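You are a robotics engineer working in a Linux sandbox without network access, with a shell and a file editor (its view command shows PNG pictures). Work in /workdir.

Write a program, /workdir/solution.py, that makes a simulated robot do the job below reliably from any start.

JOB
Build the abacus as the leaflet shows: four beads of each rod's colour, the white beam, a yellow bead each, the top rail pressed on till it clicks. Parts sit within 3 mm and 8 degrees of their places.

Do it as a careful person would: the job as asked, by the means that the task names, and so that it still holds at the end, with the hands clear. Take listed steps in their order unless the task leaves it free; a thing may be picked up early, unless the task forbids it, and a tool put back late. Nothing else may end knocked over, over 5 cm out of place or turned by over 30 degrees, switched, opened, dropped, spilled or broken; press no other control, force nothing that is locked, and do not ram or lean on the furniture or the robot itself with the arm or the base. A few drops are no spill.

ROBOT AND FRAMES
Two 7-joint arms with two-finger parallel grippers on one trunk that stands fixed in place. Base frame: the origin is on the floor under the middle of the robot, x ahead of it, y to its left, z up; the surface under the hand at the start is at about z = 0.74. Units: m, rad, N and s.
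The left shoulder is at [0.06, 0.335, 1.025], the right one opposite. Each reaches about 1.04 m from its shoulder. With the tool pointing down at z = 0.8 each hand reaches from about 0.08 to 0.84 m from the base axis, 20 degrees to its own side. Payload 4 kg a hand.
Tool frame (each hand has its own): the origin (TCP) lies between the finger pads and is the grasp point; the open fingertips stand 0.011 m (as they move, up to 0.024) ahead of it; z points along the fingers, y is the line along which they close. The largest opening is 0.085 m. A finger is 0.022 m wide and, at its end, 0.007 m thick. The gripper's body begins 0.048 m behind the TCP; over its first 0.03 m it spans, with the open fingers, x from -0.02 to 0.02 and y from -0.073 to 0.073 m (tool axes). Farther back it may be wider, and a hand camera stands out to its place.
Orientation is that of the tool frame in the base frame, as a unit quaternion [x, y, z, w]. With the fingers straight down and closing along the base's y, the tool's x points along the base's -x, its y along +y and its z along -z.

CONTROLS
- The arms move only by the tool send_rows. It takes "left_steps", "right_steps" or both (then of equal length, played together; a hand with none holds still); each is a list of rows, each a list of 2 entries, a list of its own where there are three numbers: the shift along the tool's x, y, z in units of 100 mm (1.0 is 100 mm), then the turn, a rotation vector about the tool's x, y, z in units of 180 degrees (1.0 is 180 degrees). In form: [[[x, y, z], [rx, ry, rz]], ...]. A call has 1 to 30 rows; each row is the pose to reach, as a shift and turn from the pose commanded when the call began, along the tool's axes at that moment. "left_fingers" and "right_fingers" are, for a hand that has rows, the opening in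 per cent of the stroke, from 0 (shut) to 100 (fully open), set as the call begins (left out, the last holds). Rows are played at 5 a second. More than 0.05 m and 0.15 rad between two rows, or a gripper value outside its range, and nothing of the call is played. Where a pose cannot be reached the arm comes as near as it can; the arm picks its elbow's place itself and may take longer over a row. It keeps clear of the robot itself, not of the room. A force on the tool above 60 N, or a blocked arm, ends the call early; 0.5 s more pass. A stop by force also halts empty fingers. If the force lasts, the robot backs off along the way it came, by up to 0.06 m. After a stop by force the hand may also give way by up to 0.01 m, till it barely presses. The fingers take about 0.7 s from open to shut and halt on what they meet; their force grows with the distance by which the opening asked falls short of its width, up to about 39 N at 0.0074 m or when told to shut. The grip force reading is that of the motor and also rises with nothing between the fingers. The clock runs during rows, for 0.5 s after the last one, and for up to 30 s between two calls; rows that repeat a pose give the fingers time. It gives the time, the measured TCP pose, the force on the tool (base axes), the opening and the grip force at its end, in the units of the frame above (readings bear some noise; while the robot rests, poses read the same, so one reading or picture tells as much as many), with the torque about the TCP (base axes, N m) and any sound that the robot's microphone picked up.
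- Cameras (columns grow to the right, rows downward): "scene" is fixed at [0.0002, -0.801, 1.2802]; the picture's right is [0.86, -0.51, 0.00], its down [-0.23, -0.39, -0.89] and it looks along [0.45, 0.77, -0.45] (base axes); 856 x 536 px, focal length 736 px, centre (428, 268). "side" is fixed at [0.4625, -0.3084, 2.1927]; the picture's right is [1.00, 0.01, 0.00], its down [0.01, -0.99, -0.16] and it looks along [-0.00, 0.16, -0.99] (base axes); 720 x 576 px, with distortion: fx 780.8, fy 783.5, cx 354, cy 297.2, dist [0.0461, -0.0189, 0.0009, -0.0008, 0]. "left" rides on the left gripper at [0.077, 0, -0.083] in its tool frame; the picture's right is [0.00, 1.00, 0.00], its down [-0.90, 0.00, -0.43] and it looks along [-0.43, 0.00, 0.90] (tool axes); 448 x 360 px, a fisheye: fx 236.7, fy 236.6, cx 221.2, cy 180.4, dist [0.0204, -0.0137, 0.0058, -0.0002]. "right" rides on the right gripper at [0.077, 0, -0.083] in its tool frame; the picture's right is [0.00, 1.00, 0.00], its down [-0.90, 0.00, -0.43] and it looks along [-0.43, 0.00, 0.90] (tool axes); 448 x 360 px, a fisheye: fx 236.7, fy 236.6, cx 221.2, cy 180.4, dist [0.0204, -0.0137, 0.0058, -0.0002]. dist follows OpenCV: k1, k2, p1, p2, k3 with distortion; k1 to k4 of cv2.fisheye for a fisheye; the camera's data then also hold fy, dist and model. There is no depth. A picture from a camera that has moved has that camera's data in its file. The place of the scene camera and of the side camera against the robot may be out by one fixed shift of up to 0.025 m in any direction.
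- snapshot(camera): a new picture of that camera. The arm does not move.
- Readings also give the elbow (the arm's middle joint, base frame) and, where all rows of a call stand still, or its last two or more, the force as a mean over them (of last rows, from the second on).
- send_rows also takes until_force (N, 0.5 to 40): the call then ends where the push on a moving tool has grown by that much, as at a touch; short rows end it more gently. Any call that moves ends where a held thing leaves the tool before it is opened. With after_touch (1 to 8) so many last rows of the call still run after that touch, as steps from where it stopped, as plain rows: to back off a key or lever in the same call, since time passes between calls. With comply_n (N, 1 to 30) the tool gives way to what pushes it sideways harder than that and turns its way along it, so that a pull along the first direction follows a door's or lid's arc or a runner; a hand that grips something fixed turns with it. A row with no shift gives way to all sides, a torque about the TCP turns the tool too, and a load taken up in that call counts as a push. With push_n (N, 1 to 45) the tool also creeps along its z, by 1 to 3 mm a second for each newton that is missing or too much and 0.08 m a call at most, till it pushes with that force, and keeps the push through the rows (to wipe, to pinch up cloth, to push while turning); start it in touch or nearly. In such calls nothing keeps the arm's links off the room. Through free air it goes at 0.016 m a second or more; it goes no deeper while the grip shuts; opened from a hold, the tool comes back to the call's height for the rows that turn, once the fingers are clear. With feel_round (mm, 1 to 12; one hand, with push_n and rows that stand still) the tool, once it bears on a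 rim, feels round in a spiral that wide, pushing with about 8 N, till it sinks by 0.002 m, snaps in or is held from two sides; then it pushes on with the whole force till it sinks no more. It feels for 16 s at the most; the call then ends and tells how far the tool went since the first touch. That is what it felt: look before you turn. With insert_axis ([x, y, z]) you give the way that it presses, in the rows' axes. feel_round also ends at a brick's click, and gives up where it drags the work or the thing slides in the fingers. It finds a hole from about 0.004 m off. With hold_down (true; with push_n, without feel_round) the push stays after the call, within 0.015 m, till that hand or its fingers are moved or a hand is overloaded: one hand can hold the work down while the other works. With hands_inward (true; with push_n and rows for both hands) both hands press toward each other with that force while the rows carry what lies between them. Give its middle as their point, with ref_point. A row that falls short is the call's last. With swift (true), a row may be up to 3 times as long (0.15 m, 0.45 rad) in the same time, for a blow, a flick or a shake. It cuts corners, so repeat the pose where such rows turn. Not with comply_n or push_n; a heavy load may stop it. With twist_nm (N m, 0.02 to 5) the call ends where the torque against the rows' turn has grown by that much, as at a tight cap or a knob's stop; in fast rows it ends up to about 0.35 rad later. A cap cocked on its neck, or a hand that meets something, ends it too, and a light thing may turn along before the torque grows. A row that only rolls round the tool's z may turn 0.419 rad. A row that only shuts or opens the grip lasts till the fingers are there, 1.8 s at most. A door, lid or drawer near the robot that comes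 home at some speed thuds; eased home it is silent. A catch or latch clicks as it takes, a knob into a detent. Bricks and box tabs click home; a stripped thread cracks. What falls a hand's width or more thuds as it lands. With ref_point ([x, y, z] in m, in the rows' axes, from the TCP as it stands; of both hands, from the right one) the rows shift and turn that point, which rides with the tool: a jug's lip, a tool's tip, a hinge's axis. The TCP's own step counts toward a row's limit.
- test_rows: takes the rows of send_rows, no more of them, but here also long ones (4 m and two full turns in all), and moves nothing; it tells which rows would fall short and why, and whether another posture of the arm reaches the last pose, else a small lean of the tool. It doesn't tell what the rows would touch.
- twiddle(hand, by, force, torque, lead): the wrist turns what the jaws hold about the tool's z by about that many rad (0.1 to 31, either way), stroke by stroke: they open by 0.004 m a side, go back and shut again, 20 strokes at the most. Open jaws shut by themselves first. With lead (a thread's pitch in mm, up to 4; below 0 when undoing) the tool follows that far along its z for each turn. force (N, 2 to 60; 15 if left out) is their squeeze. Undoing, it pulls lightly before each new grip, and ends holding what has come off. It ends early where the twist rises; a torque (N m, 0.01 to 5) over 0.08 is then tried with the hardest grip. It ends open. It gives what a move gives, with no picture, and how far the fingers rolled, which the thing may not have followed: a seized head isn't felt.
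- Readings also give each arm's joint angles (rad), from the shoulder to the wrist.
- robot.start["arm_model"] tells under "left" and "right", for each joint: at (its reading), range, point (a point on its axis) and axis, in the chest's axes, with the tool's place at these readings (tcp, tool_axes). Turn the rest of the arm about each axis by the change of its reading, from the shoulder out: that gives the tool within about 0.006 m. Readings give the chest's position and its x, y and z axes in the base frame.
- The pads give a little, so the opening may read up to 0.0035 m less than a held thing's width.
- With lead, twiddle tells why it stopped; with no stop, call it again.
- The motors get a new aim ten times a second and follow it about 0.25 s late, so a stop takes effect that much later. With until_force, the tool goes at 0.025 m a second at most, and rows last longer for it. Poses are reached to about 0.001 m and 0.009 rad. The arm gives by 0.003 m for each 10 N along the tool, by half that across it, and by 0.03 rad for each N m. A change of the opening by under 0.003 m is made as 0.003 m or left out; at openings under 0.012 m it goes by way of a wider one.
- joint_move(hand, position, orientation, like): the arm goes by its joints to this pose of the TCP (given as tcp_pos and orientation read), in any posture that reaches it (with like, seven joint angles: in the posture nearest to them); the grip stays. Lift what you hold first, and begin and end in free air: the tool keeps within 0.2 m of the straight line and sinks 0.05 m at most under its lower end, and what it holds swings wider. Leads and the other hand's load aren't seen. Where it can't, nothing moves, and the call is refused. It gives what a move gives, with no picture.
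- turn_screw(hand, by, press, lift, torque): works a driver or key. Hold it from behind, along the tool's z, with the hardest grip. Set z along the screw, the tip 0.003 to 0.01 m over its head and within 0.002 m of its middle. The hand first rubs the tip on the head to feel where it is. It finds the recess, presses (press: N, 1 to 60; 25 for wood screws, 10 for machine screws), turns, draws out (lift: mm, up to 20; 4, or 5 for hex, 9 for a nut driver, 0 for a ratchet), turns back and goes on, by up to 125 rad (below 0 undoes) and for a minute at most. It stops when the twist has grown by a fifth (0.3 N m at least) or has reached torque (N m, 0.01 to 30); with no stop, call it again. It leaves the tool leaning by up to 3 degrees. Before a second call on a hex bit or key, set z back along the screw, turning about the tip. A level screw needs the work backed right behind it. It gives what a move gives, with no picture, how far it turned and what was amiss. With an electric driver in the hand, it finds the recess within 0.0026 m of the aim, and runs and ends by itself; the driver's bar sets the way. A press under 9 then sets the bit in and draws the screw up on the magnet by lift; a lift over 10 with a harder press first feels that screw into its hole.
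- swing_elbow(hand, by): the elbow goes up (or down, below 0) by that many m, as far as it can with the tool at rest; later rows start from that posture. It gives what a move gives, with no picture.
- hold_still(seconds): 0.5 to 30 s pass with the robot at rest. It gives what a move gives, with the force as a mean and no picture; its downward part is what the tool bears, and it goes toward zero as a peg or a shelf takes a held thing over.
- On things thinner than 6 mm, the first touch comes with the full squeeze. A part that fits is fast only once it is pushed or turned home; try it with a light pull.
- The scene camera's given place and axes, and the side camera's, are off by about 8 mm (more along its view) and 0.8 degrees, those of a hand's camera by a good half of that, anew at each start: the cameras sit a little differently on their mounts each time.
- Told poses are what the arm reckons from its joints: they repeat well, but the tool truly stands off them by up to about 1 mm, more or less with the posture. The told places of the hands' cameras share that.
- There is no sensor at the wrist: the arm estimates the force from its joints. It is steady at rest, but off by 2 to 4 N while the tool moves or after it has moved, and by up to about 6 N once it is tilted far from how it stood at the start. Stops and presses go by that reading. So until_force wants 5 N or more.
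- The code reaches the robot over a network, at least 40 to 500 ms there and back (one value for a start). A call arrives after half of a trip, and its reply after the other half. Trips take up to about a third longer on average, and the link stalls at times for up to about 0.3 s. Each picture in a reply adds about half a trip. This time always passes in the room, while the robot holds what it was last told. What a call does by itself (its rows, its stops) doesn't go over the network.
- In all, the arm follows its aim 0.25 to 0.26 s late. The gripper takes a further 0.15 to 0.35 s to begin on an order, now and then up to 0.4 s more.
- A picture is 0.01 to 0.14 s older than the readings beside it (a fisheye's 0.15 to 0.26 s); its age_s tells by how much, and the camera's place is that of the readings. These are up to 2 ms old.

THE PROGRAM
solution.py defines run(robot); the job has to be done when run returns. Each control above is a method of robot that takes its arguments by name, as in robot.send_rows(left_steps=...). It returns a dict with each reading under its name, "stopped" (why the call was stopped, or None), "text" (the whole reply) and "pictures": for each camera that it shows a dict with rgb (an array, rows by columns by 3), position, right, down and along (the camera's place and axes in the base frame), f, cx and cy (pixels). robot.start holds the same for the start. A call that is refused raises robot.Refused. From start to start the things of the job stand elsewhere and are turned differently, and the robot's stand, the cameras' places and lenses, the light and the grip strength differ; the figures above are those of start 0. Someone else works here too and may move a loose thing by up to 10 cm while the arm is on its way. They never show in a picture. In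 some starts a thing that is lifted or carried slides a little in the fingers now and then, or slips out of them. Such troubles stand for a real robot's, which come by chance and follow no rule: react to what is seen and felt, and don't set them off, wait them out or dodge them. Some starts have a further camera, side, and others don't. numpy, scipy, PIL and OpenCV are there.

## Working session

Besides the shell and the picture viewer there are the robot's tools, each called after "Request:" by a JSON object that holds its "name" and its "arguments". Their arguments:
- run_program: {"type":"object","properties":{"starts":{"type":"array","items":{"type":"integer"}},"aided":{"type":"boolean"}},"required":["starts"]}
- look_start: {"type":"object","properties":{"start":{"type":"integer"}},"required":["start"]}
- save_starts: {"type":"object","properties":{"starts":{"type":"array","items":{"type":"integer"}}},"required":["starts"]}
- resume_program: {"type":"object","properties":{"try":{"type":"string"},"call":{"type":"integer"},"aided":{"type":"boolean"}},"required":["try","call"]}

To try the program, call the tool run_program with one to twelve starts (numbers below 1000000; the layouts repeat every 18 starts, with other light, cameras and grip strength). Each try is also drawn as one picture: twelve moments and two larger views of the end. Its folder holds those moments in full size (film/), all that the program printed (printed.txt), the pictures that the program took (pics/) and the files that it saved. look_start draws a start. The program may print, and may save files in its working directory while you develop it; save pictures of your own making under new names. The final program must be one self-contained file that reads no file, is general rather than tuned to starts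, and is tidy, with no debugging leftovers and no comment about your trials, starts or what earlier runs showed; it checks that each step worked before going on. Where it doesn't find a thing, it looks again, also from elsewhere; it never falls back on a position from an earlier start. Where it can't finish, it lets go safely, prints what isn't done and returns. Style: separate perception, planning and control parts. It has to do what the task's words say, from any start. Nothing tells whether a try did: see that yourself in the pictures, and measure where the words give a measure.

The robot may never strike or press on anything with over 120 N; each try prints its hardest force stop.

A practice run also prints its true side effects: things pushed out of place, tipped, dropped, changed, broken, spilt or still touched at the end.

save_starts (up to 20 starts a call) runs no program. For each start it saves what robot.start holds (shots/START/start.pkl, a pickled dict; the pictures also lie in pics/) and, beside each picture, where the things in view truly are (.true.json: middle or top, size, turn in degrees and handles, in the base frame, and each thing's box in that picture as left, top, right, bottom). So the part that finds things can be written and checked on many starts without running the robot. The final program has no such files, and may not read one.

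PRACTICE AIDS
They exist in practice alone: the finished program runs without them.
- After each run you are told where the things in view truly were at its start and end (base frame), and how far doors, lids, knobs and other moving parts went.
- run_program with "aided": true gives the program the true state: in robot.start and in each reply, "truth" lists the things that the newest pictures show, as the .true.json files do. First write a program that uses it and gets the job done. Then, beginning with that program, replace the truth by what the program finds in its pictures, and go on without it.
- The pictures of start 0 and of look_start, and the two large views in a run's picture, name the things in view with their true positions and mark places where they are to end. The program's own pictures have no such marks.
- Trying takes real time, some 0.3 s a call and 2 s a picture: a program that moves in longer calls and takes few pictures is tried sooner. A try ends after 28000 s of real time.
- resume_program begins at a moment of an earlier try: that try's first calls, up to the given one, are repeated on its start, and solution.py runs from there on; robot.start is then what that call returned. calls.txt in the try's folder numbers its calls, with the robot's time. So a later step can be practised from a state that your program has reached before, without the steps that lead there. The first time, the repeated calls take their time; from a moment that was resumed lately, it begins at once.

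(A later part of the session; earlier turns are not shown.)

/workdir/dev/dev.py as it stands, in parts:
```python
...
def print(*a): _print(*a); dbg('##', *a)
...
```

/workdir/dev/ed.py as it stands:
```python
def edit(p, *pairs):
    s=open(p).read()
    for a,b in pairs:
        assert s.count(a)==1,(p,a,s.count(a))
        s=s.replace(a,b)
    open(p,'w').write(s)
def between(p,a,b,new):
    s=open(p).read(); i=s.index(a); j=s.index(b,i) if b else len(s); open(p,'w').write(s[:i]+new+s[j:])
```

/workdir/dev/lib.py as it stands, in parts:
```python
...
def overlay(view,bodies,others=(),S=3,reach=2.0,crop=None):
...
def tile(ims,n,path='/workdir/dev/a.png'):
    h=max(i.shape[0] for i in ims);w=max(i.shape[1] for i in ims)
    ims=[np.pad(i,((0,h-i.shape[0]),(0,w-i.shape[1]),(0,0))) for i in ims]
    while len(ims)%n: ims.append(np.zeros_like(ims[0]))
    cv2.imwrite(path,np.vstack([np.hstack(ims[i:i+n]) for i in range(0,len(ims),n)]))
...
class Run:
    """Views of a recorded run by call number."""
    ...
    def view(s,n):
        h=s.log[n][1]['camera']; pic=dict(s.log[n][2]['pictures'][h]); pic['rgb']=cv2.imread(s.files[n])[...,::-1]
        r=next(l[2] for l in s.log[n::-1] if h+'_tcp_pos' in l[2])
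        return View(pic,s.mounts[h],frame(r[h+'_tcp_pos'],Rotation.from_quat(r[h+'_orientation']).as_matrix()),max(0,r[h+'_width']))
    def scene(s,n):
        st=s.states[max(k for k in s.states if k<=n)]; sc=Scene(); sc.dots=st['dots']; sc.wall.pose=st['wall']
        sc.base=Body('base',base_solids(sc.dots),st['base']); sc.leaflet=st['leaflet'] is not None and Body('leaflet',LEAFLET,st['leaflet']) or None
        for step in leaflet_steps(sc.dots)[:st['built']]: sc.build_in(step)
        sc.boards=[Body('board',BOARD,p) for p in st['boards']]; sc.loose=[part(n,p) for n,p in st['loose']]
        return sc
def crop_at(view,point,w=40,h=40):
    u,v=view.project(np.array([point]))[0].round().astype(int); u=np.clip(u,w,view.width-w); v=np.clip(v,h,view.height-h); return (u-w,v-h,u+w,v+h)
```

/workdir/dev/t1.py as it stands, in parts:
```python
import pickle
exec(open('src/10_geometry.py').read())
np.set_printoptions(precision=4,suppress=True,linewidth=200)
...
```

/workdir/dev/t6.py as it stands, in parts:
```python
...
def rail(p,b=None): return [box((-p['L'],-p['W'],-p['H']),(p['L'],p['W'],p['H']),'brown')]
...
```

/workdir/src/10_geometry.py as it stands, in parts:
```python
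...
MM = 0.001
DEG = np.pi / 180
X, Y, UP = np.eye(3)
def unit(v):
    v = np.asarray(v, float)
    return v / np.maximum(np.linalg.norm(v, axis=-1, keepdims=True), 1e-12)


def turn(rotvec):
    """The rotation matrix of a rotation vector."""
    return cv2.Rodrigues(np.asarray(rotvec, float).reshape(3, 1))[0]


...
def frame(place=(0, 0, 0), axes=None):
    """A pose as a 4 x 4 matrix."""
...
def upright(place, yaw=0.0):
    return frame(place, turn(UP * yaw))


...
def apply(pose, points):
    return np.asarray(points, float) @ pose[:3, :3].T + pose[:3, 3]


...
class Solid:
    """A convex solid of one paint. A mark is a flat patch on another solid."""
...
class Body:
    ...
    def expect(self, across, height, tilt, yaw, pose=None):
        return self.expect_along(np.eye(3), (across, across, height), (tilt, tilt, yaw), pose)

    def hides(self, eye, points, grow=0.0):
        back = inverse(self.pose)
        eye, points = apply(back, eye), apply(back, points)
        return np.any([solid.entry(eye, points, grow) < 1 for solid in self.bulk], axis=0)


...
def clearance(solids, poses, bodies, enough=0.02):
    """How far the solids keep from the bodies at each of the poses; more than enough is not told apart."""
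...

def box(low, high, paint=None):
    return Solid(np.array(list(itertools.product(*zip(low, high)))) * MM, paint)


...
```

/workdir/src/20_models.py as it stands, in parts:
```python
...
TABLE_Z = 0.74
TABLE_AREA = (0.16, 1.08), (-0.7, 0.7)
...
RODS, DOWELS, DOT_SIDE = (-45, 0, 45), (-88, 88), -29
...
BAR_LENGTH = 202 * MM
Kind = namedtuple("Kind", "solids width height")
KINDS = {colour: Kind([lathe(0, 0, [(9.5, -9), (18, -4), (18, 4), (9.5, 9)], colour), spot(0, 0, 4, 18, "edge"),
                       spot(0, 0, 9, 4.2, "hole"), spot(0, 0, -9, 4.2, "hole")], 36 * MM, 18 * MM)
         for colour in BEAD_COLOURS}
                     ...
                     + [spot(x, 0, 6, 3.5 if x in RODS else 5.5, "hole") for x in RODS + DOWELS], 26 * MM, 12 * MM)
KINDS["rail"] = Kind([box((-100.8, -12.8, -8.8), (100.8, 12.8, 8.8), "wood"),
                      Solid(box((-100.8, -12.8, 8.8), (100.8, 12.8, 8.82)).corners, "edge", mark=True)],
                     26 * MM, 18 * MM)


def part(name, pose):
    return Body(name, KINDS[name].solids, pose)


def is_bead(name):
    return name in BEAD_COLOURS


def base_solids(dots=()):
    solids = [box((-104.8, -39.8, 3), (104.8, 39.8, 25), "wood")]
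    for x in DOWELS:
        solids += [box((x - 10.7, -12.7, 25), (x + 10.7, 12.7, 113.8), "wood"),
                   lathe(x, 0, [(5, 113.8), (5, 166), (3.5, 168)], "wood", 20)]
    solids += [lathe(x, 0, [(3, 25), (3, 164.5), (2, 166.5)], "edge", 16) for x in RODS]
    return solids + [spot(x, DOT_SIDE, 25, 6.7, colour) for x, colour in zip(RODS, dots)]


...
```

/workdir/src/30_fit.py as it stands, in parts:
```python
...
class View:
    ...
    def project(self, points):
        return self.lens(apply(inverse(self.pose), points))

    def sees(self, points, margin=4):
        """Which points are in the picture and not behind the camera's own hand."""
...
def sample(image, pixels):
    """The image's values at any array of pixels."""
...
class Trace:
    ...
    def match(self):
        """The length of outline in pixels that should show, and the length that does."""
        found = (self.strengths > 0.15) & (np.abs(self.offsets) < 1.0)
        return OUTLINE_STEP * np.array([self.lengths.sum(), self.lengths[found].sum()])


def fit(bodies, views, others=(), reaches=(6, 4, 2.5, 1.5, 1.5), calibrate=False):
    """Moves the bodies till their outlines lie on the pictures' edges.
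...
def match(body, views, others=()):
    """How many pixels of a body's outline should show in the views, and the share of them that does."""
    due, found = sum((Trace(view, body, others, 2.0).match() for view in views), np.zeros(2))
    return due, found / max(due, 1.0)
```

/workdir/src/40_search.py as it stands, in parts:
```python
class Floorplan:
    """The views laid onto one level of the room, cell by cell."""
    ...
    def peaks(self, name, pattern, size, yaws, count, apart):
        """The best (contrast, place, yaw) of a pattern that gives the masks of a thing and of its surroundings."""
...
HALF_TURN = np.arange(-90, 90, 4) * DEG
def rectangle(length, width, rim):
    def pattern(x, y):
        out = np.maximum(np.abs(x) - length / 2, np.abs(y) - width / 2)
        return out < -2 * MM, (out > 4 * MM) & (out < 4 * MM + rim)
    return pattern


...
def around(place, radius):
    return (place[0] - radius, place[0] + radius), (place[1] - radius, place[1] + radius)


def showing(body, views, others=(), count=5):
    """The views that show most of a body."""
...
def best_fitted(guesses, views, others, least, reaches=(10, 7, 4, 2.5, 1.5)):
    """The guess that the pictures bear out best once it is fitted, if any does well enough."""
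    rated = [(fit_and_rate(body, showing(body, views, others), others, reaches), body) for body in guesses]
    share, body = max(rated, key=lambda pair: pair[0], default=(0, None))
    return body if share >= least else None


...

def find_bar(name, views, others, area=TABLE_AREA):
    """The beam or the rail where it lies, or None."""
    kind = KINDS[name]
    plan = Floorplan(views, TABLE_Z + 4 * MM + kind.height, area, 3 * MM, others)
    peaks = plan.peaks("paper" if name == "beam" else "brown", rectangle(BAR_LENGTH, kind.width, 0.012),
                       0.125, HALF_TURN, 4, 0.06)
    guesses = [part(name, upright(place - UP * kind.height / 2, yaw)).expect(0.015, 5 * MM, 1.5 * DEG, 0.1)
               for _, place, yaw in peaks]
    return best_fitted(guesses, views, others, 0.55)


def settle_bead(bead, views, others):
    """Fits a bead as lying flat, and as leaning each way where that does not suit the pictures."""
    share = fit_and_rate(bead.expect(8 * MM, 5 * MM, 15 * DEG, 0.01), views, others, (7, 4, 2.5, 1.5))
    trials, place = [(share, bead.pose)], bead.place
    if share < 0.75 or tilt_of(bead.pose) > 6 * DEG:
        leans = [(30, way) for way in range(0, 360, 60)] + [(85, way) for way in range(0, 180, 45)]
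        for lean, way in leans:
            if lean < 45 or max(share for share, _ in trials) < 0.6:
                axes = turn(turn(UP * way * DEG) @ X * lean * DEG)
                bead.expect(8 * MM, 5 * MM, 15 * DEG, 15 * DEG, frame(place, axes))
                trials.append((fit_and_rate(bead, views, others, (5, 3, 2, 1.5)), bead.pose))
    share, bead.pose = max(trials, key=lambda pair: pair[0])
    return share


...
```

View /workdir/runs/011_start4/film.png

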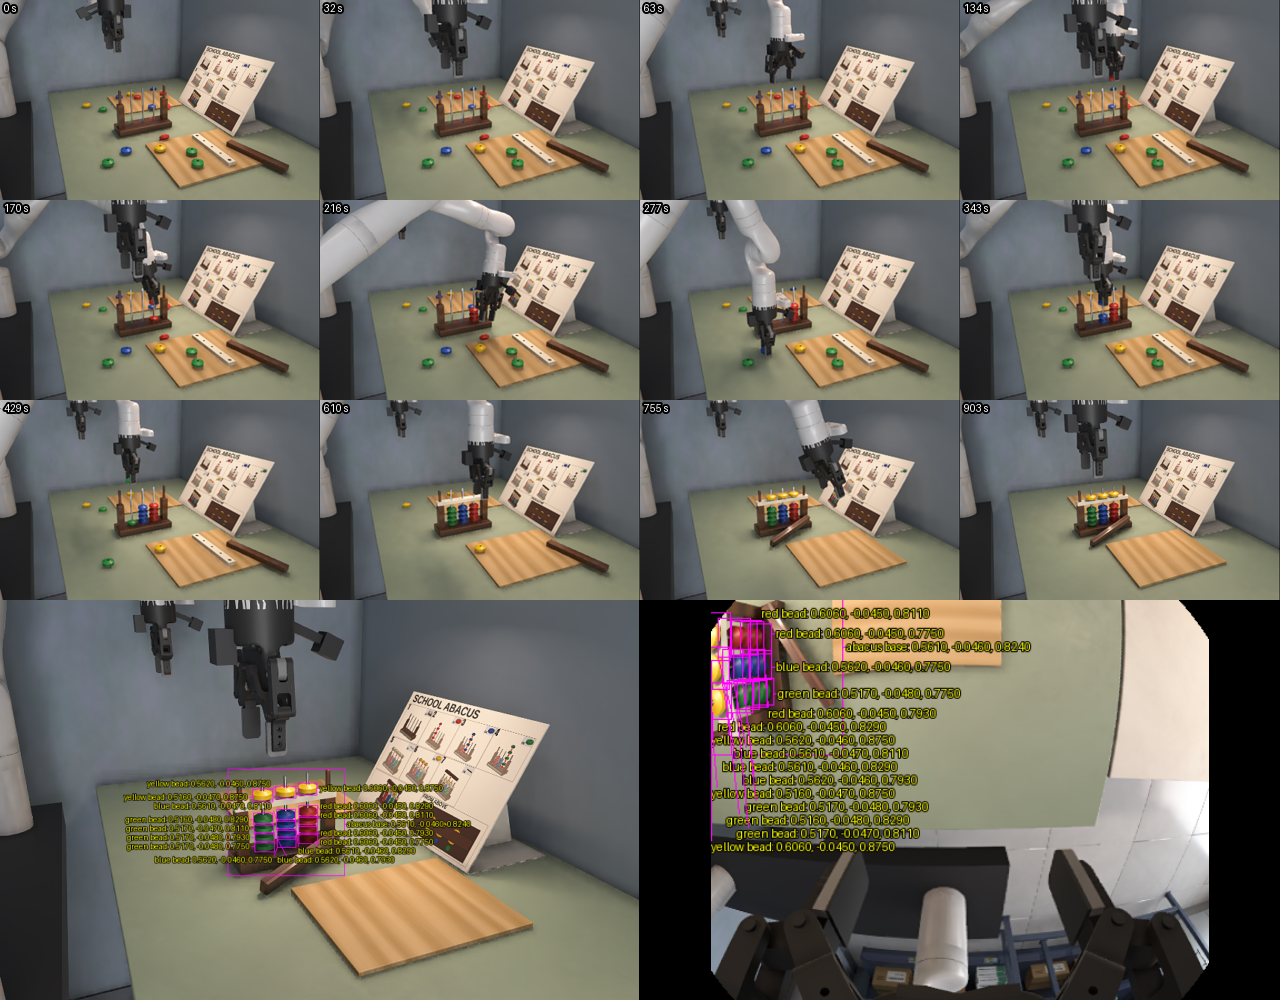

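```bash
cd /workdir && grep -n "slipped" runs/011_start4/debug.txt runs/011_start1/debug.txt; echo; for f in runs/011_start4 runs/011_start1; do grep -B12 -A2 "slipped" $f/debug.txt | cut -c1-330; echo ------; done
```

```text
runs/011_start4/debug.txt:448:## white beam: it slipped out of the right hand.
runs/011_start4/debug.txt:623:## top rail: it slipped out of the right hand.
runs/011_start1/debug.txt:408:## green bead 4: it slipped out of the right hand.

    choose_grip 0.1s right cost 0.11 open 0.039 beam [ 705.1 -300.2  754. ] yaw -88.2 tilt 0.0 yaw/lean [-88.  -0.  -0.   0.] hold [-10.    0.   19.6] [-0. -0.]
[242] send_rows right 5 {'right_fingers': 45.88235294117648} t 505.5 [0.7045, -0.2904, 0.8334] q [-0.09, 1.03, -0.38, 0.93, 0.34, 1.23, 1.37] ey -0.367 w 0.0396 F [-1.3, -0.9, -1.6] []
[243] snap right
    check_base 0.0s None [561.8 -46.1 739.5] yaw -178.5 tilt 0.1 [0. 0.]
    review 0.6s n=5 beam [ 705.  -299.9  754. ] yaw -88.1 tilt 0.0
    choose_grip 0.0s right cost 0.11 open 0.039 beam [ 705.  -299.9  754. ] yaw -88.1 tilt 0.0 yaw/lean [-88.  -0.   0.   0.] hold [-10.    0.   19.6] [-0.  0.]
[244] send_rows right 9 {'until_force': 9, 'right_fingers': 45.88235294117648} t 509.7 [0.705, -0.2895, 0.7732] q [-0.08, 1.1, -0.36, 0.98, 0.36, 1.12, 1.36] ey -0.367 w 0.0396 F [0.2, 0.3, -1.9] []
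[245] snap right
    still_there 0.1s True [ 705.2 -299.7  754. ] yaw -88.1 tilt 0.0 [892.57   1.  ]
[246] send_rows right 2 {'right_fingers': 0.0} t 511.5 [0.7052, -0.2894, 0.7736] q [-0.08, 1.1, -0.36, 0.98, 0.36, 1.12, 1.36] ey -0.367 w 0.0259 F [0.7, 0.5, -1.9] []
[247] send_rows right 6 {} t 513.3 [0.7048, -0.2899, 0.8342] q [-0.09, 1.03, -0.38, 0.93, 0.34, 1.24, 1.37] ey -0.366 w 0.0259 F [-1.3, -1.6, -3.2] []
[248] send_rows right 19 {} t 514.9 [0.6971, -0.2805, 0.9544] q [-0.05, 0.91, -0.37, 0.77, 0.29, 1.49, 1.3] ey -0.3517 w 0.0 F [0.7, -1.2, -1.5] ['stopped in row 5 (right hand): the held thing left the tool; the commanded pose is now the']
## white beam: it slipped out of the right hand.
## white beam: none that a hand can grip is known, looking again.
[249] send_rows right 14 {} t 518.3 [0.419, -0.3598, 1.0599] q [-0.18, 0.13, -0.11, 1.67, 0.01, 1.33, 0.08] ey -0.3452 w 0.0 F [0.5, -1.6, -2.0] []
--
    choose_grip 0.9s right cost 2.42 open 0.039 rail [ 803.  -392.1  757. ] yaw -74.4 tilt 0.0 yaw/lean [-74.   0. -12.   0.] hold [-29.3   0.   24.4] [-12.   0.]
[342] send_rows right 5 {'right_fingers': 45.88235294117648} t 711.6 [0.7877, -0.3488, 0.8335] q [0.02, 1.25, -0.2, 0.4, 0.39, 1.46, 1.72] ey -0.3251 w 0.0396 F [1.9, 1.1, -1.5] []
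[343] snap right
    check_base 0.0s None [562.  -46.3 739.7] yaw -178.5 tilt 0.1 [0. 0.]
    review 0.4s n=1 rail [ 803.  -391.2  757. ] yaw -74.4 tilt 0.0
    choose_grip 0.9s right cost 2.41 open 0.039 rail [ 803.  -391.2  757. ] yaw -74.4 tilt 0.0 yaw/lean [-74.   0. -12.   0.] hold [-29.3  -0.   24.4] [-12.   0.]
[344] send_rows right 8 {'until_force': 9, 'right_fingers': 45.88235294117648} t 717.0 [0.793, -0.3583, 0.7752] q [0.01, 1.32, -0.19, 0.43, 0.4, 1.36, 1.72] ey -0.331 w 0.0396 F [-0.5, 0.0, -1.4] []
[345] snap right
    still_there 0.1s True [ 804.  -391.9  757. ] yaw -74.1 tilt 0.0 [1082.48    0.87]
[346] send_rows right 2 {'right_fingers': 0.0} t 718.6 [0.7934, -0.3583, 0.7747] q [0.01, 1.32, -0.19, 0.43, 0.4, 1.36, 1.72] ey -0.331 w 0.0259 F [0.0, 0.2, -0.6] []
[347] send_rows right 6 {} t 720.4 [0.7878, -0.3578, 0.8346] q [0.01, 1.25, -0.19, 0.41, 0.39, 1.46, 1.74] ey -0.3308 w 0.0259 F [0.7, 2.1, -1.8] []
[348] send_rows right 21 {} t 724.7 [0.605, -0.1508, 0.956] q [0.28, 0.88, -0.03, 0.8, -0.02, 1.66, -0.22] ey -0.2449 w 0.0 F [-0.6, -1.7, -0.4] ['heard: thud', 'stopped in row 19 (right hand): the held thing left the tool; the commanded pose is now th']
## top rail: it slipped out of the right hand.
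## top rail: none that a hand can grip is known, looking again.
[349] send_rows right 11 {} t 727.5 [0.4194, -0.36, 1.0606] q [-0.05, 0.13, 0.04, 1.67, -0.0, 1.34, 0.09] ey -0.338 w 0.0 F [0.3, 0.2, -0.9] []
------
    choose_grip 0.1s right cost 1.13 open 0.049 green [ 642.1 -435.3  751.7] yaw -0.7 tilt 30.4 yaw/lean [104.  10. -17.   0.] hold [ 0.  -0.  20.4] [12. -0.]
[222] send_rows right 5 {'right_fingers': 57.64705882352941} t 458.5 [0.6344, -0.4604, 0.8272] q [-0.25, 0.9, 0.31, 1.27, -0.65, 1.15, -0.56] ey -0.416 w 0.0489 F [0.5, 0.9, -2.2] []
[223] snap right
    check_base 0.0s None [570.3 -38.1 739.9] yaw -148.3 tilt 0.0 [211.02   0.81]
    review 0.4s n=6 green [ 642.1 -435.8  752.5] yaw -0.7 tilt 29.2
    choose_grip 0.1s right cost 0.91 open 0.049 green [ 642.1 -435.8  752.5] yaw -0.7 tilt 29.2 yaw/lean [104.  10. -16.   0.] hold [ 0.   0.  18.9] [12. -0.]
[224] send_rows right 8 {'until_force': 9, 'right_fingers': 57.64705882352941} t 462.3 [0.6398, -0.441, 0.7697] q [-0.21, 0.97, 0.29, 1.31, -0.68, 1.02, -0.54] ey -0.4089 w 0.0489 F [-1.4, 1.9, -0.9] []
[225] snap right
    still_there 0.1s True [ 642.  -435.9  752.4] yaw -0.6 tilt 29.2 [480.21   0.82]
[226] send_rows right 2 {'right_fingers': 0.0} t 464.6 [0.6398, -0.4413, 0.7701] q [-0.21, 0.97, 0.29, 1.31, -0.68, 1.02, -0.54] ey -0.409 w 0.0359 F [-1.3, 1.8, -0.8] []
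[227] send_rows right 5 {} t 466.2 [0.6398, -0.4413, 0.8305] q [-0.2, 0.88, 0.31, 1.28, -0.63, 1.12, -0.61] ey -0.401 w 0.0359 F [0.8, 3.0, -2.2] []
[228] send_rows right 24 {} t 468.3 [0.6225, -0.3797, 0.9603] q [-0.06, 0.7, 0.31, 1.18, -0.44, 1.37, -0.61] ey -0.353 w 0.0039 F [0.5, 1.8, -2.7] ['heard: thud', 'stopped in row 8 (right hand): the held thing left the tool; the commanded pose is now the']
## green bead 4: it slipped out of the right hand.
## green bead 4: none that a hand can grip is known, looking again.
[229] send_rows right 12 {} t 471.3 [0.4198, -0.3602, 1.0598] q [0.05, 0.13, 0.16, 1.68, -0.02, 1.34, 0.11] ey -0.333 w 0.0 F [-0.5, 2.2, -1.0] []
------
```

```bash
cd /workdir && cat > dev/t16.py <<'E'
exec(open('/workdir/dev/lib.py').read())
r=Run('011_start4'); ns=[n for n in r.snaps if n>348]; print(ns)
ims=[]
for n in ns:
    v=r.view(n); p=np.array([[0.58,-0.12,0.77]])
    if v.sees(p)[0] and np.linalg.norm(v.eye-p[0])<0.42:
        im=overlay(v,[],S=2,crop=crop_at(v,p[0],90,80)); cv2.putText(im,str(n),(5,20),0,0.7,(0,255,255),2); ims.append(im)
tile(ims[:12],4)
E
python dev/t16.py; ls runs/011_start4/film
```

```text
[351, 353, 355, 357, 359, 361, 366, 368, 370, 372, 374, 376, 379, 381, 383, 385, 387, 389, 391, 393, 395, 397, 399, 401, 403, 408, 410, 412, 414, 416, 418, 420, 422, 424, 426, 428, 430, 432]
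00_0s.png
01_32s.png
02_63s.png
03_134s.png
04_170s.png
05_216s.png
06_277s.png
07_343s.png
08_429s.png
09_610s.png
10_755s.png
11_903s.png
```

View /workdir/dev/a.png

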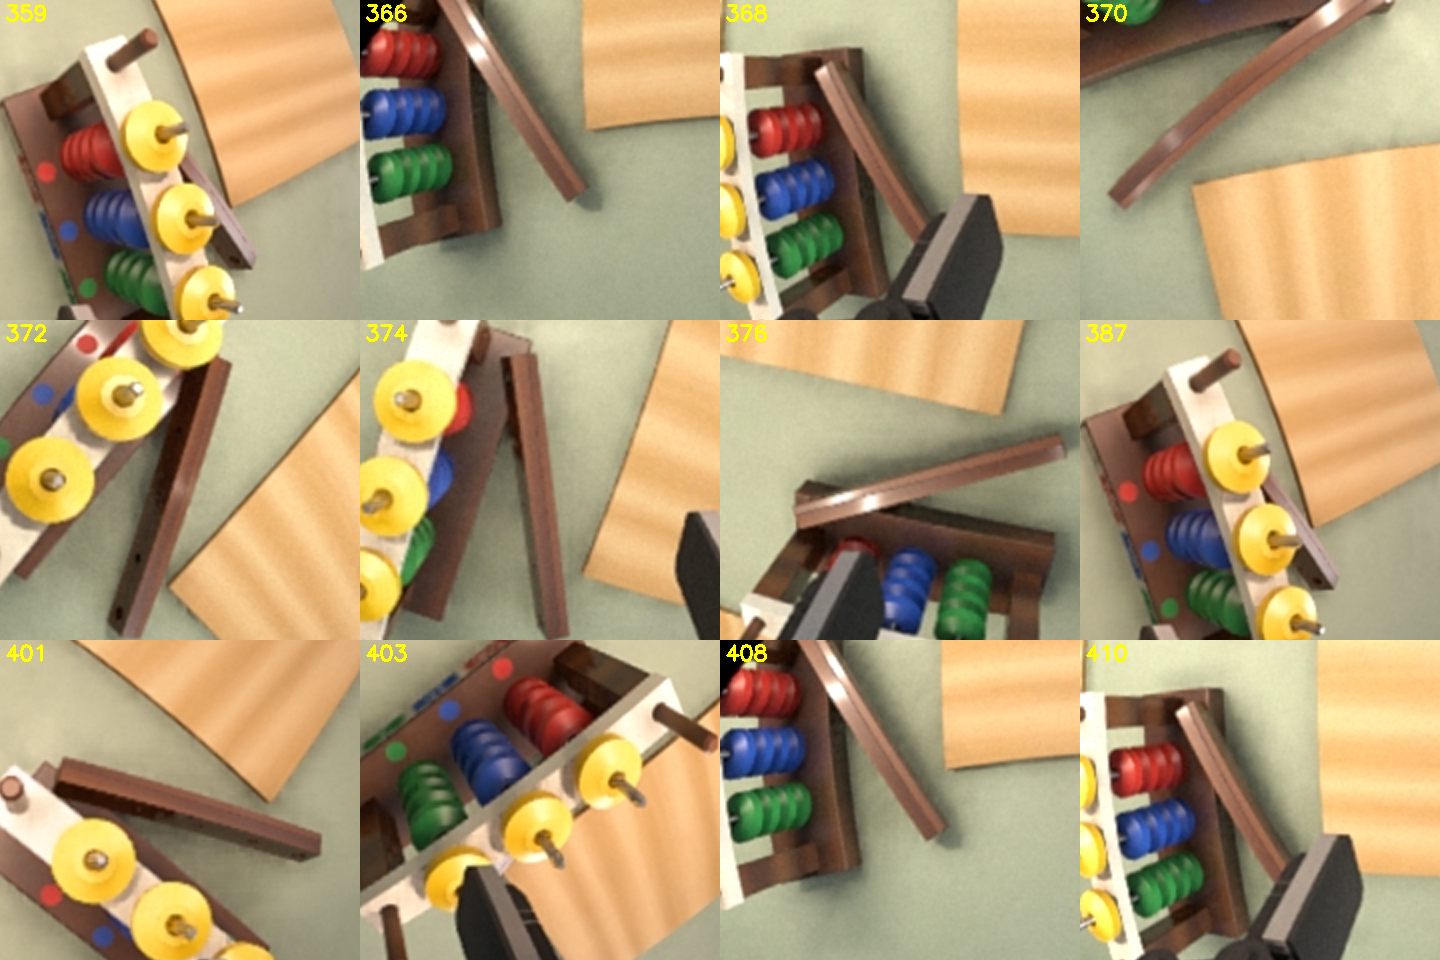

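```bash
cd /workdir && grep -B32 -A14 "stay lined" runs/011_start0/debug.txt | cut -c1-200; grep -A25 "take_stock" runs/011_start1/debug.txt | grep -E "take_stock|green" | head -20;  grep -A12 "take_stock" runs/011_start4/debug.txt | grep -E "take_stock|beam" | head
```

```text
    check_base 0.0s None [559.4 -50.3 739.8] yaw 139.7 tilt 0.0 [112.4    0.27]
    review 0.3s n=16 red [713.4 165.8 757. ] yaw -0.0 tilt 0.0
    choose_grip 0.1s left cost 0.80 open 0.049 red [713.4 165.8 757. ] yaw -0.0 tilt 0.0 yaw/lean [135.   0.  -0.   0.] hold [ 0.   0.  15.9] [ 0. -0.]
[79] send_rows left 9 {'until_force': 9, 'left_fingers': 57.64705882352941} t 203.8 [0.7136, 0.1657, 0.7733] q [0.2, 1.15, -0.13, 0.8, 0.13, 1.2, 0.48] ey 0.2579 w 0.0489 F [-0.5, -0.4, -1.1] []
[80] snap left
    still_there 0.0s True [713.3 165.6 757. ] yaw 0.0 tilt 0.0 [479.98   0.67]
[81] send_rows left 2 {'left_fingers': 0.0} t 206.4 [0.7138, 0.1656, 0.7737] q [0.2, 1.15, -0.13, 0.8, 0.13, 1.2, 0.48] ey 0.2579 w 0.036 F [-0.8, -0.3, 1.2] []
[82] send_rows left 5 {} t 208.2 [0.7134, 0.1663, 0.8331] q [0.2, 1.09, -0.13, 0.74, 0.12, 1.32, 0.49] ey 0.261 w 0.036 F [-1.4, 0.7, -1.9] []
[83] send_rows left 13 {} t 211.6 [0.5927, -0.0799, 0.9545] q [0.63, 1.02, -0.11, 0.48, 0.09, 1.64, 0.03] ey 0.1219 w 0.036 F [-0.7, 1.0, -0.9] []
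[84] snap left
    find_in_hand 0.5s 0.88 [-0.2 -1.2 16.1] axis [ 0.1 -0.4] [593.3 -78.8 938.4] yaw 139.9 tilt 0.4
    check_base 0.1s True [560.2 -49.2 740.2] yaw 139.9 tilt 0.1 [631.43   0.95]
[85] send_rows left 4 {} t 214.2 [0.5929, -0.0798, 0.9546] q [0.63, 1.03, -0.14, 0.48, 0.13, 1.64, 0.27] ey 0.123 w 0.036 F [0.1, 0.4, -0.4] []
[86] snap left
    find_in_hand 0.4s 0.81 [-0.2 -1.1 15.5] axis [-0.5  0.6] [593.8 -78.9 939.1] yaw 125.0 tilt 1.3
    check_base 0.0s True [560.1 -49.3 740.2] yaw 139.8 tilt 0.0 [603.6    0.85]
[87] send_rows left 4 {} t 216.5 [0.5942, -0.0798, 0.9538] q [0.63, 1.04, -0.11, 0.45, 0.09, 1.66, 0.03] ey 0.121 w 0.036 F [0.6, 0.0, -2.3] []
[88] snap left
    find_in_hand 0.5s 0.86 [-0.3 -1.  15.4] axis [-0.3 -0.5] [594.4 -78.8 938.4] yaw 139.7 tilt 0.8
    check_base 0.1s True [559.8 -49.3 740.1] yaw 139.8 tilt 0.1 [618.49   0.95]
[89] send_rows left 4 {} t 219.0 [0.5935, -0.079, 0.9546] q [0.62, 1.03, -0.14, 0.48, 0.12, 1.64, 0.27] ey 0.1239 w 0.036 F [-0.9, -0.6, -0.9] []
[90] snap left
    find_in_hand 0.4s 0.79 [-0.4 -1.2 15.3] axis [0.4 1.5] [594.3 -77.9 939.3] yaw 125.2 tilt 1.9
    check_base 0.0s True [559.9 -49.2 740.2] yaw 139.8 tilt 0.0 [604.73   0.87]
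[91] send_rows left 6 {} t 221.8 [0.594, -0.0786, 0.9545] q [0.62, 1.0, -0.08, 0.52, 0.04, 1.6, -0.22] ey 0.128 w 0.036 F [-0.9, 0.3, -0.6] []
[92] snap left
    find_in_hand 0.6s 0.88 [ 0.3 -1.1 16.6] axis [ 0.4 -0.4] [594.7 -78.2 937.9] yaw 155.2 tilt 1.9
    check_base 0.1s True [560.6 -49.3 740.2] yaw 139.7 tilt 0.1 [624.55   0.9 ]
[93] send_rows left 4 {} t 224.4 [0.5937, -0.0792, 0.9554] q [0.63, 1.02, -0.1, 0.5, 0.09, 1.62, 0.02] ey 0.123 w 0.036 F [-0.8, 0.2, -1.1] []
[94] snap left
    find_in_hand 0.5s 0.87 [ 0.  -1.1 15.7] axis [-0.4 -0.6] [594.5 -78.4 939.7] yaw 140.1 tilt 0.8
    check_base 0.0s True [560.1 -49.2 740.1] yaw 139.8 tilt 0.1 [631.43   0.95]
## red bead 3: it does not stay lined up.
[95] send_rows left 4 {} t 226.9 [0.5935, -0.0793, 0.9552] q [0.63, 1.03, -0.13, 0.48, 0.13, 1.64, 0.27] ey 0.123 w 0.036 F [-0.1, 0.7, -1.3] []
[96] snap left
    find_in_hand 0.5s 0.89 [-0.8 -0.7 16.1] axis [ 0.1 -0.4] [593.7 -78.2 939.1] yaw 125.1 tilt 0.3
    check_base 0.1s True [559.8 -49.3 740.2] yaw 139.8 tilt 0.1 [612.05   0.89]
[97] send_rows left 4 {} t 229.3 [0.5941, -0.0797, 0.9553] q [0.64, 1.02, -0.1, 0.48, 0.09, 1.64, 0.02] ey 0.1209 w 0.036 F [-1.1, 0.7, -0.9] []
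[98] snap left
    find_in_hand 0.4s 0.86 [-0.6 -1.  16.5] axis [ 0.6 -0.7] [594.5 -78.4 938.9] yaw 139.9 tilt 0.5
    check_base 0.1s True [559.9 -49.1 740. ] yaw 139.8 tilt 0.1 [616.62   0.97]
[99] send_rows left 4 {} t 231.8 [0.5933, -0.0788, 0.955] q [0.63, 1.0, -0.13, 0.53, 0.13, 1.6, 0.27] ey 0.126 w 0.036 F [-0.2, 0.7, -0.2] []
[100] snap left
    find_in_hand 0.4s 0.79 [ 0.1 -1.  14.8] axis [-0.1  1.8] [594.4 -78.2 940.3] yaw 124.6 tilt 2.7
    check_base 0.0s True [560.  -49.4 740.2] yaw 139.8 tilt 0.1 [605.43   0.86]
[101] send_rows left 6 {} t 234.6 [0.5941, -0.0788, 0.9542] q [0.62, 1.01, -0.08, 0.51, 0.04, 1.61, -0.22] ey 0.127 w 0.0357 F [-1.0, 0.2, -1.2] []
[102] snap left
    take_stock 19.2s 
      green [531.5 163.7 757. ] yaw 0.0 tilt 0.0
      green [ 481.4 -254.9  749. ] yaw 0.0 tilt 0.0
      green [ 612.4 -267.3  757. ] yaw 0.0 tilt 0.0
      green [ 641.5 -435.2  752.7] yaw 0.1 tilt 28.3
    take_stock 14.4s 
      green [ 624.8 -252.5  757. ] yaw -0.0 tilt 0.0
    choose_grip 18.2s right cost 0.08 open 0.049 green [ 624.8 -252.5  757. ] yaw -0.0 tilt 0.0 yaw/lean [120.   0.   0.   0.] hold [ 0.   0.  15.9] [ 0. -0.]
    review 0.5s n=6 green [ 624.8 -252.7  757. ] yaw 0.0 tilt 0.0
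    choose_grip 0.1s right cost 0.04 open 0.049 green [ 624.8 -252.7  757. ] yaw 0.0 tilt 0.0 yaw/lean [120.   0.  -0.   0.] hold [-0.  -0.  15.9] [ 0. -0.]
    review 0.9s n=6 green [ 624.7 -252.7  757. ] yaw 0.0 tilt 0.0
    choose_grip 0.1s right cost 0.04 open 0.049 green [ 624.7 -252.7  757. ] yaw 0.0 tilt 0.0 yaw/lean [120.  -0.  -0.   0.] hold [ 0.   0.  15.9] [0. 0.]
    take_stock 19.0s 
      beam [ 705.4 -299.7  754. ] yaw -88.0 tilt 0.0
    take_stock 13.4s 
      beam [ 719.3 -297.6  754. ] yaw 84.0 tilt 0.0
    choose_grip 17.0s right cost 0.24 open 0.039 beam [ 719.3 -297.6  754. ] yaw 84.0 tilt 0.0 yaw/lean [84.  0.  0.  0.] hold [-10.    0.   19.6] [-0. -0.]
    take_stock 10.1s 
    take_stock 16.5s 
```

```bash
cd /workdir && cp -r src src_v1 && cat dev/ed.py && cat > dev/e1.py <<'E'
exec(open('/workdir/dev/ed.py').read())
edit('src/20_models.py',
('''KINDS["rail"] = Kind([box((-100.8, -12.8, -8.8), (100.8, 12.8, 8.8), "wood"),
                      Solid(box((-100.8, -12.8, 8.8), (100.8, 12.8, 8.82)).corners, "edge", mark=True)],
                     26 * MM, 18 * MM)
''','''KINDS["rail"] = Kind([box((-100.8, -12.8, -8.8), (100.8, 12.8, 8.8), "wood")]
                     + [box((-100.8, -12.8, z), (100.8, 12.8, z + 0.02), "edge", mark=True) for z in (8.8, -8.82)],
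                     26 * MM, 18 * MM)
SIDES = [frame(axes=turn(X * quarters * np.pi / 2)) for quarters in range(4)]
'''),
('''def box(low, high, paint=None):
    return Solid(np.array(list(itertools.product(*zip(low, high)))) * MM, paint)
''','''def box(low, high, paint=None, mark=False):
    return Solid(np.array(list(itertools.product(*zip(low, high)))) * MM, paint, mark)
''') if 'def box' in open('src/20_models.py').read() else ('SIDES =','SIDES ='),
('''def base_solids(''','''def side_facing(name, pose, direction=UP):
    """Which of a bar's four SIDES, counted from its top, faces that way; a bead is taken to have a top only."""
    return 0 if is_bead(name) else int(np.argmax([(pose @ side)[:3, 2] @ direction for side in SIDES]))


def section(name, side):
    """A part's width and height with that side up."""
    kind = KINDS[name]
    return (kind.height, kind.width) if side % 2 else (kind.width, kind.height)


def base_solids('''))
if 'def box' in open('src/10_geometry.py').read():
    edit('src/10_geometry.py',('''def box(low, high, paint=None):
    return Solid(np.array(list(itertools.product(*zip(low, high)))) * MM, paint)
''','''def box(low, high, paint=None, mark=False):
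    return Solid(np.array(list(itertools.product(*zip(low, high)))) * MM, paint, mark)
'''))
between('src/40_search.py','def find_bar(','def settle_bead(','''def painted_points(paint, views, others, area):
    """Points in the room over an area that show a paint from all sides, where no known thing accounts for it."""
    (x0, x1), (y0, y1) = area
    points = np.mgrid[x0:x1:0.008, y0:y1:0.008, TABLE_Z + 0.01:TABLE_Z + 0.2:0.008].reshape(3, -1).T
    ayes, noes = np.zeros((2, len(points)))
    for view in views:
        seen = view.sees(points)
        for other in others:
            seen[seen] = ~other.hides(view.eye, view.eye + 5 * (points[seen] - view.eye), 2 * MM)
        painted = sample(cv2.dilate(view.paints[paint], None), view.project(points)) > 0.5
        ayes, noes = ayes + (seen & painted), noes + (seen & ~painted)
        points, ayes, noes = (values[noes < 2 + ayes / 3] for values in (points, ayes, noes))
    return points[ayes >= 2 + 3 * noes]


def bar_lines(points, count=2):
    """Poses with their x along the bar-long lines that have most of the points on them."""
    poses = []
    points = points[::len(points) // 3000 + 1]
    while len(poses) < 2 * count and len(points) > 20:
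        def on_line(middle, way):
            along = (points - middle) @ way
            return (np.abs(along) < BAR_LENGTH / 2) & (np.sum((points - middle) ** 2, 1) - along ** 2 < 0.014 ** 2)

        pairs = np.random.default_rng(0).choice(points, (1500, 2))
        mine = max((on_line((a + b) / 2, unit(b - a)) for a, b in pairs), key=np.sum)
        for _ in range(3):
            middle = points[mine].mean(0)
            way = np.linalg.svd(points[mine] - middle, full_matrices=False)[2][0]
            mine = on_line(middle, way)
        across, along = unit(np.cross(UP, way)), (points[mine] - middle) @ way
        poses += [frame(middle + way * shift, np.c_[way, across, np.cross(way, across)])
                  for shift in (along.min() + BAR_LENGTH / 2, along.max() - BAR_LENGTH / 2)]
        points = points[~mine]
    return poses


def find_bar(name, views, others, area):
    """The beam or the rail, or None. Several views find it also where it leans on something or lies on its side."""
    kind, paint = KINDS[name], "paper" if name == "beam" else "brown"
    plan = Floorplan(views, TABLE_Z + 4 * MM + kind.height, area, 3 * MM, others)
    guesses = [part(name, upright(place - UP * kind.height / 2, yaw)).expect(0.015, 5 * MM, 1.5 * DEG, 0.1)
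               for _, place, yaw in plan.peaks(paint, rectangle(BAR_LENGTH, kind.width, 0.012), 0.125, HALF_TURN, 4, 0.06)]
    if len(views) > 1:
        guesses += [part(name, pose @ frame(axes=turn(X * roll * DEG))).expect(0.015, 0.015, 15 * DEG, 0.1)
                    for pose in bar_lines(painted_points(paint, views, others, area)) for roll in (0, 45, -45, 90)]
    return best_fitted(guesses, views, others, 0.55)


def hole_darkness(rail, face, views, others):
    """How much darker than the wood between them the holes' places are on a rail's top (1) or underside (-1)."""
    xs = np.sort(RODS + DOWELS)
    holes, wood = ([(x, 0, face * 10) for x in xs + shift] for shift in (0, np.array([15, 15, 15, 15, -15])))
    holes, wood = apply(rail.pose, np.array(holes) * MM), apply(rail.pose, np.array(wood) * MM)
    darkness = []
    for view in views:
        seen = view.sees(holes) & (face * unit(view.eye - holes) @ rail.pose[:3, 2] > 0.3)
        for other in others:
            seen &= ~other.hides(view.eye, holes, 2 * MM)
        darkness += list(np.subtract(*(sample(view.paints["hole"], view.project(spots)) for spots in (holes, wood)))[seen])
    return np.array(darkness)


''')
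E
python dev/e1.py && cat > dev/t17.py <<'E'
exec(open('/workdir/dev/lib.py').read())
r=Run('011_start4'); ns=[n for n in r.snaps if n>348]; sc=r.scene(ns[0])
for sub,area in ((ns[:12],TABLE_AREA),(ns[12:],TABLE_AREA),([370,372,374,376],around((0.6,-0.15),0.28)),([366,368,376],around((0.6,-0.15),0.28))):
    views=[r.view(n) for n in sub]
    t=time.process_time(); pts=painted_points('brown',views,sc.standing,area); t1=time.process_time()
    ls=bar_lines(pts); t2=time.process_time()
    print(len(pts),round(t1-t,1),round(t2-t1,1),[(p[:3,3]/MM).round() for p in ls],[p[:3,0] for p in ls[::2]])
    b=find_bar('rail',views,sc.standing,area); print(round(time.process_time()-t2,1),b and (b.place/MM,b.pose[:3,0],b.pose[:3,2],match(b,showing(b,views,sc.standing),sc.standing)))
    if b:
        for f in (1,-1): print(f,hole_darkness(b,f,views,sc.standing))
        last=b,views
b,views=last
tile([overlay(v,[b],sc.standing,S=3,crop=crop_at(v,b.place,80,80)) for v in [r.view(n) for n in (366,368,370,372,374,376)]],3)
E
python dev/t17.py
```

```text
def edit(p, *pairs):
    s=open(p).read()
    for a,b in pairs:
        assert s.count(a)==1,(p,a,s.count(a))
        s=s.replace(a,b)
    open(p,'w').write(s)
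def between(p,a,b,new):
    s=open(p).read(); i=s.index(a); j=s.index(b,i) if b else len(s); open(p,'w').write(s[:i]+new+s[j:])
375 6.7 0.2 [array([ 563., -126.,  772.]), array([ 556., -129.,  771.]), array([ 566., -122.,  795.]), array([ 542., -136.,  788.])] [array([0.89, 0.42, 0.2 ]), array([0.84, 0.49, 0.23])]
16.1 (array([ 563.38, -123.54,  767.29]), array([0.88, 0.45, 0.13]), array([-0.47,  0.85,  0.24]), (np.float64(2849.3064502434822), np.float64(0.868299862179978)))
1 [ 0.96  0.66  0.86  1.04  0.87 -0.09  0.23]
-1 [ 0.14 -0.27 -0.25]
448 9.5 0.2 [array([ 560., -126.,  776.]), array([ 552., -131.,  774.]), array([ 598., -107.,  766.]), array([ 565., -120.,  758.])] [array([0.86, 0.44, 0.24]), array([0.9 , 0.37, 0.22])]
21.5 (array([ 847.82, -137.65,  750.19]), array([ 0.02, -1.  ,  0.  ]), array([-0.,  0.,  1.]), (np.float64(333.28469569846897), np.float64(0.7666981741250954)))
1 []
-1 []
291 1.5 0.2 [array([ 562., -127.,  775.]), array([ 549., -134.,  772.]), array([ 589., -111.,  760.]), array([ 564., -122.,  756.])] [array([0.89, 0.43, 0.17]), array([0.91, 0.39, 0.15])]
5.6 (array([ 563.28, -123.59,  767.3 ]), array([0.88, 0.45, 0.13]), array([-0.47,  0.85,  0.24]), (np.float64(2675.435121036157), np.float64(0.8808019521316536)))
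1 [ 1.01  0.85 -0.1   0.23]
-1 []
542 1.1 0.2 [array([ 539., -148.,  788.]), array([ 527., -161.,  800.]), array([ 546., -159.,  817.]), array([ 543., -164.,  821.])] [array([ 0.56,  0.62, -0.55]), array([ 0.53,  0.59, -0.61])]
4.7 (array([ 555.6 , -117.09,  752.22]), array([ 0.74,  0.61, -0.29]), array([-0.45,  0.77,  0.45]), (np.float64(833.4666200487334), np.float64(0.7246849854403915)))
1 []
-1 []
```

View /workdir/dev/a.png

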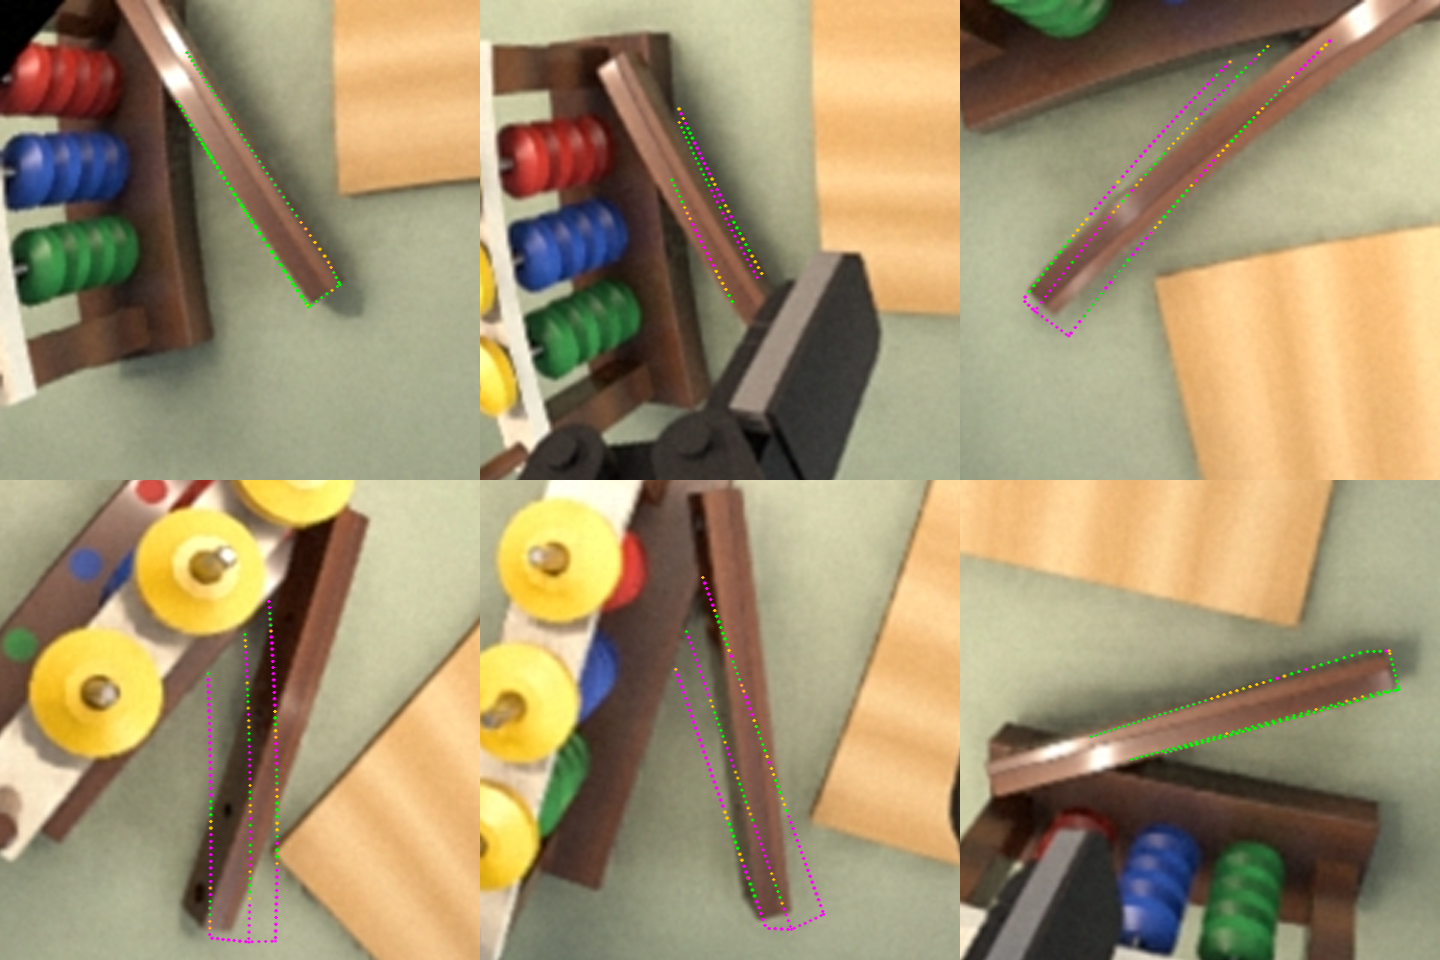

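```bash
cd /workdir && cat > dev/t17.py <<'E'
exec(open('/workdir/dev/lib.py').read())
r=Run('011_start4'); ns=[n for n in r.snaps if n>348]; sc=r.scene(ns[0])
views=[r.view(n) for n in ns[12:]]
old=best_fitted
def best_fitted(guesses,views,others,least,reaches=(10,7,4,2.5,1.5)):
    b=old(guesses,views,others,least,reaches)
    for g in guesses: print((g.place/MM).round(),g.pose[:3,0],g.pose[:3,2],match(g,showing(g,views,others),others),clearance(g.bulk,[g.pose],others+[sc.table])/MM)
    return b
b=find_bar('rail',views,sc.standing,TABLE_AREA)
g=part('rail',frame([.5633,-.1236,.7673],Rotation.from_matrix(np.c_[[0.88, 0.45, 0.13],np.cross([-0.47,  0.85,  0.24],[0.88, 0.45, 0.13]),[-0.47,  0.85,  0.24]]).as_matrix()))
vs=showing(g,views,sc.standing); fit([g],vs,sc.standing); print(match(g,vs,sc.standing))
tile([overlay(v,[b],sc.standing,S=2,crop=crop_at(v,b.place,70,70)) for v in showing(b,views,sc.standing)]+[overlay(v,[g],sc.standing,S=2,crop=crop_at(v,g.place,70,70)) for v in vs],5)
E
python dev/t17.py
```

```text
[ 561. -124.  764.] [0.89 0.45 0.11] [-0.13  0.01  0.99] (np.float64(3377.3788050273474), np.float64(0.6009168372928474)) [-16.82]
[ 516. -149.  754.] [0.88 0.45 0.12] [-0.14  0.01  0.99] (np.float64(3647.6415172313878), np.float64(0.2935525499938226)) [-7.68]
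[ 611. -100.  764.] [0.88 0.46 0.09] [-0.11  0.    0.99] (np.float64(2924.8627501753444), np.float64(0.5166281779313289)) [-19.33]
[ 848. -138.  750.] [ 0.02 -1.    0.  ] [-0.  0.  1.] (np.float64(333.28469569846897), np.float64(0.7666981741250954)) [-6.76]
[ 565. -124.  761.] [0.88 0.46 0.15] [-0.19  0.03  0.98] (np.float64(3489.3002299816344), np.float64(0.7175924356973481)) [-17.87]
[ 563. -123.  768.] [0.86 0.47 0.2 ] [ 0.17 -0.62  0.76] (np.float64(3494.9656338692444), np.float64(0.4381505026212714)) [-6.88]
[ 565. -123.  762.] [0.87 0.46 0.16] [-0.18 -0.01  0.98] (np.float64(3342.935995037594), np.float64(0.7040418300223344)) [-18.27]
[ 563. -123.  766.] [0.88 0.45 0.13] [ 0.47 -0.85 -0.25] (np.float64(3410.4321953525623), np.float64(0.9161448281577461)) [-1.13]
[ 563. -124.  761.] [0.88 0.46 0.14] [-0.18  0.04  0.98] (np.float64(3496.423480871462), np.float64(0.7118003138709516)) [-17.15]
[ 563. -123.  767.] [0.86 0.47 0.19] [ 0.17 -0.62  0.77] (np.float64(3496.8170003630294), np.float64(0.4266136449850394)) [-6.71]
[ 565. -123.  762.] [0.87 0.46 0.16] [-0.18 -0.01  0.98] (np.float64(3343.6734313005627), np.float64(0.6986883326804907)) [-18.22]
[ 563. -123.  766.] [0.88 0.45 0.13] [ 0.47 -0.85 -0.25] (np.float64(3410.3784710833206), np.float64(0.9161410014559902)) [-1.13]
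[ 591. -109.  767.] [0.87 0.46 0.19] [-0.2  -0.03  0.98] (np.float64(2799.6146353321205), np.float64(0.57729825840968)) [-24.42]
[ 592. -107.  771.] [0.86 0.46 0.22] [ 0.2  -0.69  0.69] (np.float64(3140.358084509312), np.float64(0.42220308542544804)) [-9.19]
[ 591. -109.  771.] [0.88 0.45 0.13] [-0.47  0.84  0.25] (np.float64(2786.355509340515), np.float64(0.6830671631564205)) [-1.11]
[ 585. -112.  770.] [0.88 0.45 0.13] [ 0.47 -0.84 -0.25] (np.float64(2940.6974634041335), np.float64(0.7522852144928563)) [-1.09]
[ 565. -123.  758.] [0.88 0.45 0.14] [-0.14 -0.02  0.99] (np.float64(3156.1852381684166), np.float64(0.6496071364024484)) [-17.8]
[ 564. -123.  766.] [0.86 0.47 0.18] [ 0.17 -0.61  0.78] (np.float64(3496.9796152880067), np.float64(0.4207680852064892)) [-6.75]
[ 563. -123.  766.] [0.88 0.45 0.13] [-0.47  0.85  0.25] (np.float64(3410.4611700696505), np.float64(0.9155617175603521)) [-1.19]
[ 563. -123.  766.] [0.88 0.45 0.13] [ 0.47 -0.85 -0.25] (np.float64(3410.2991264314705), np.float64(0.914974079703286)) [-1.16]
(np.float64(3408.3533247185023), np.float64(0.9149003811578673))
```

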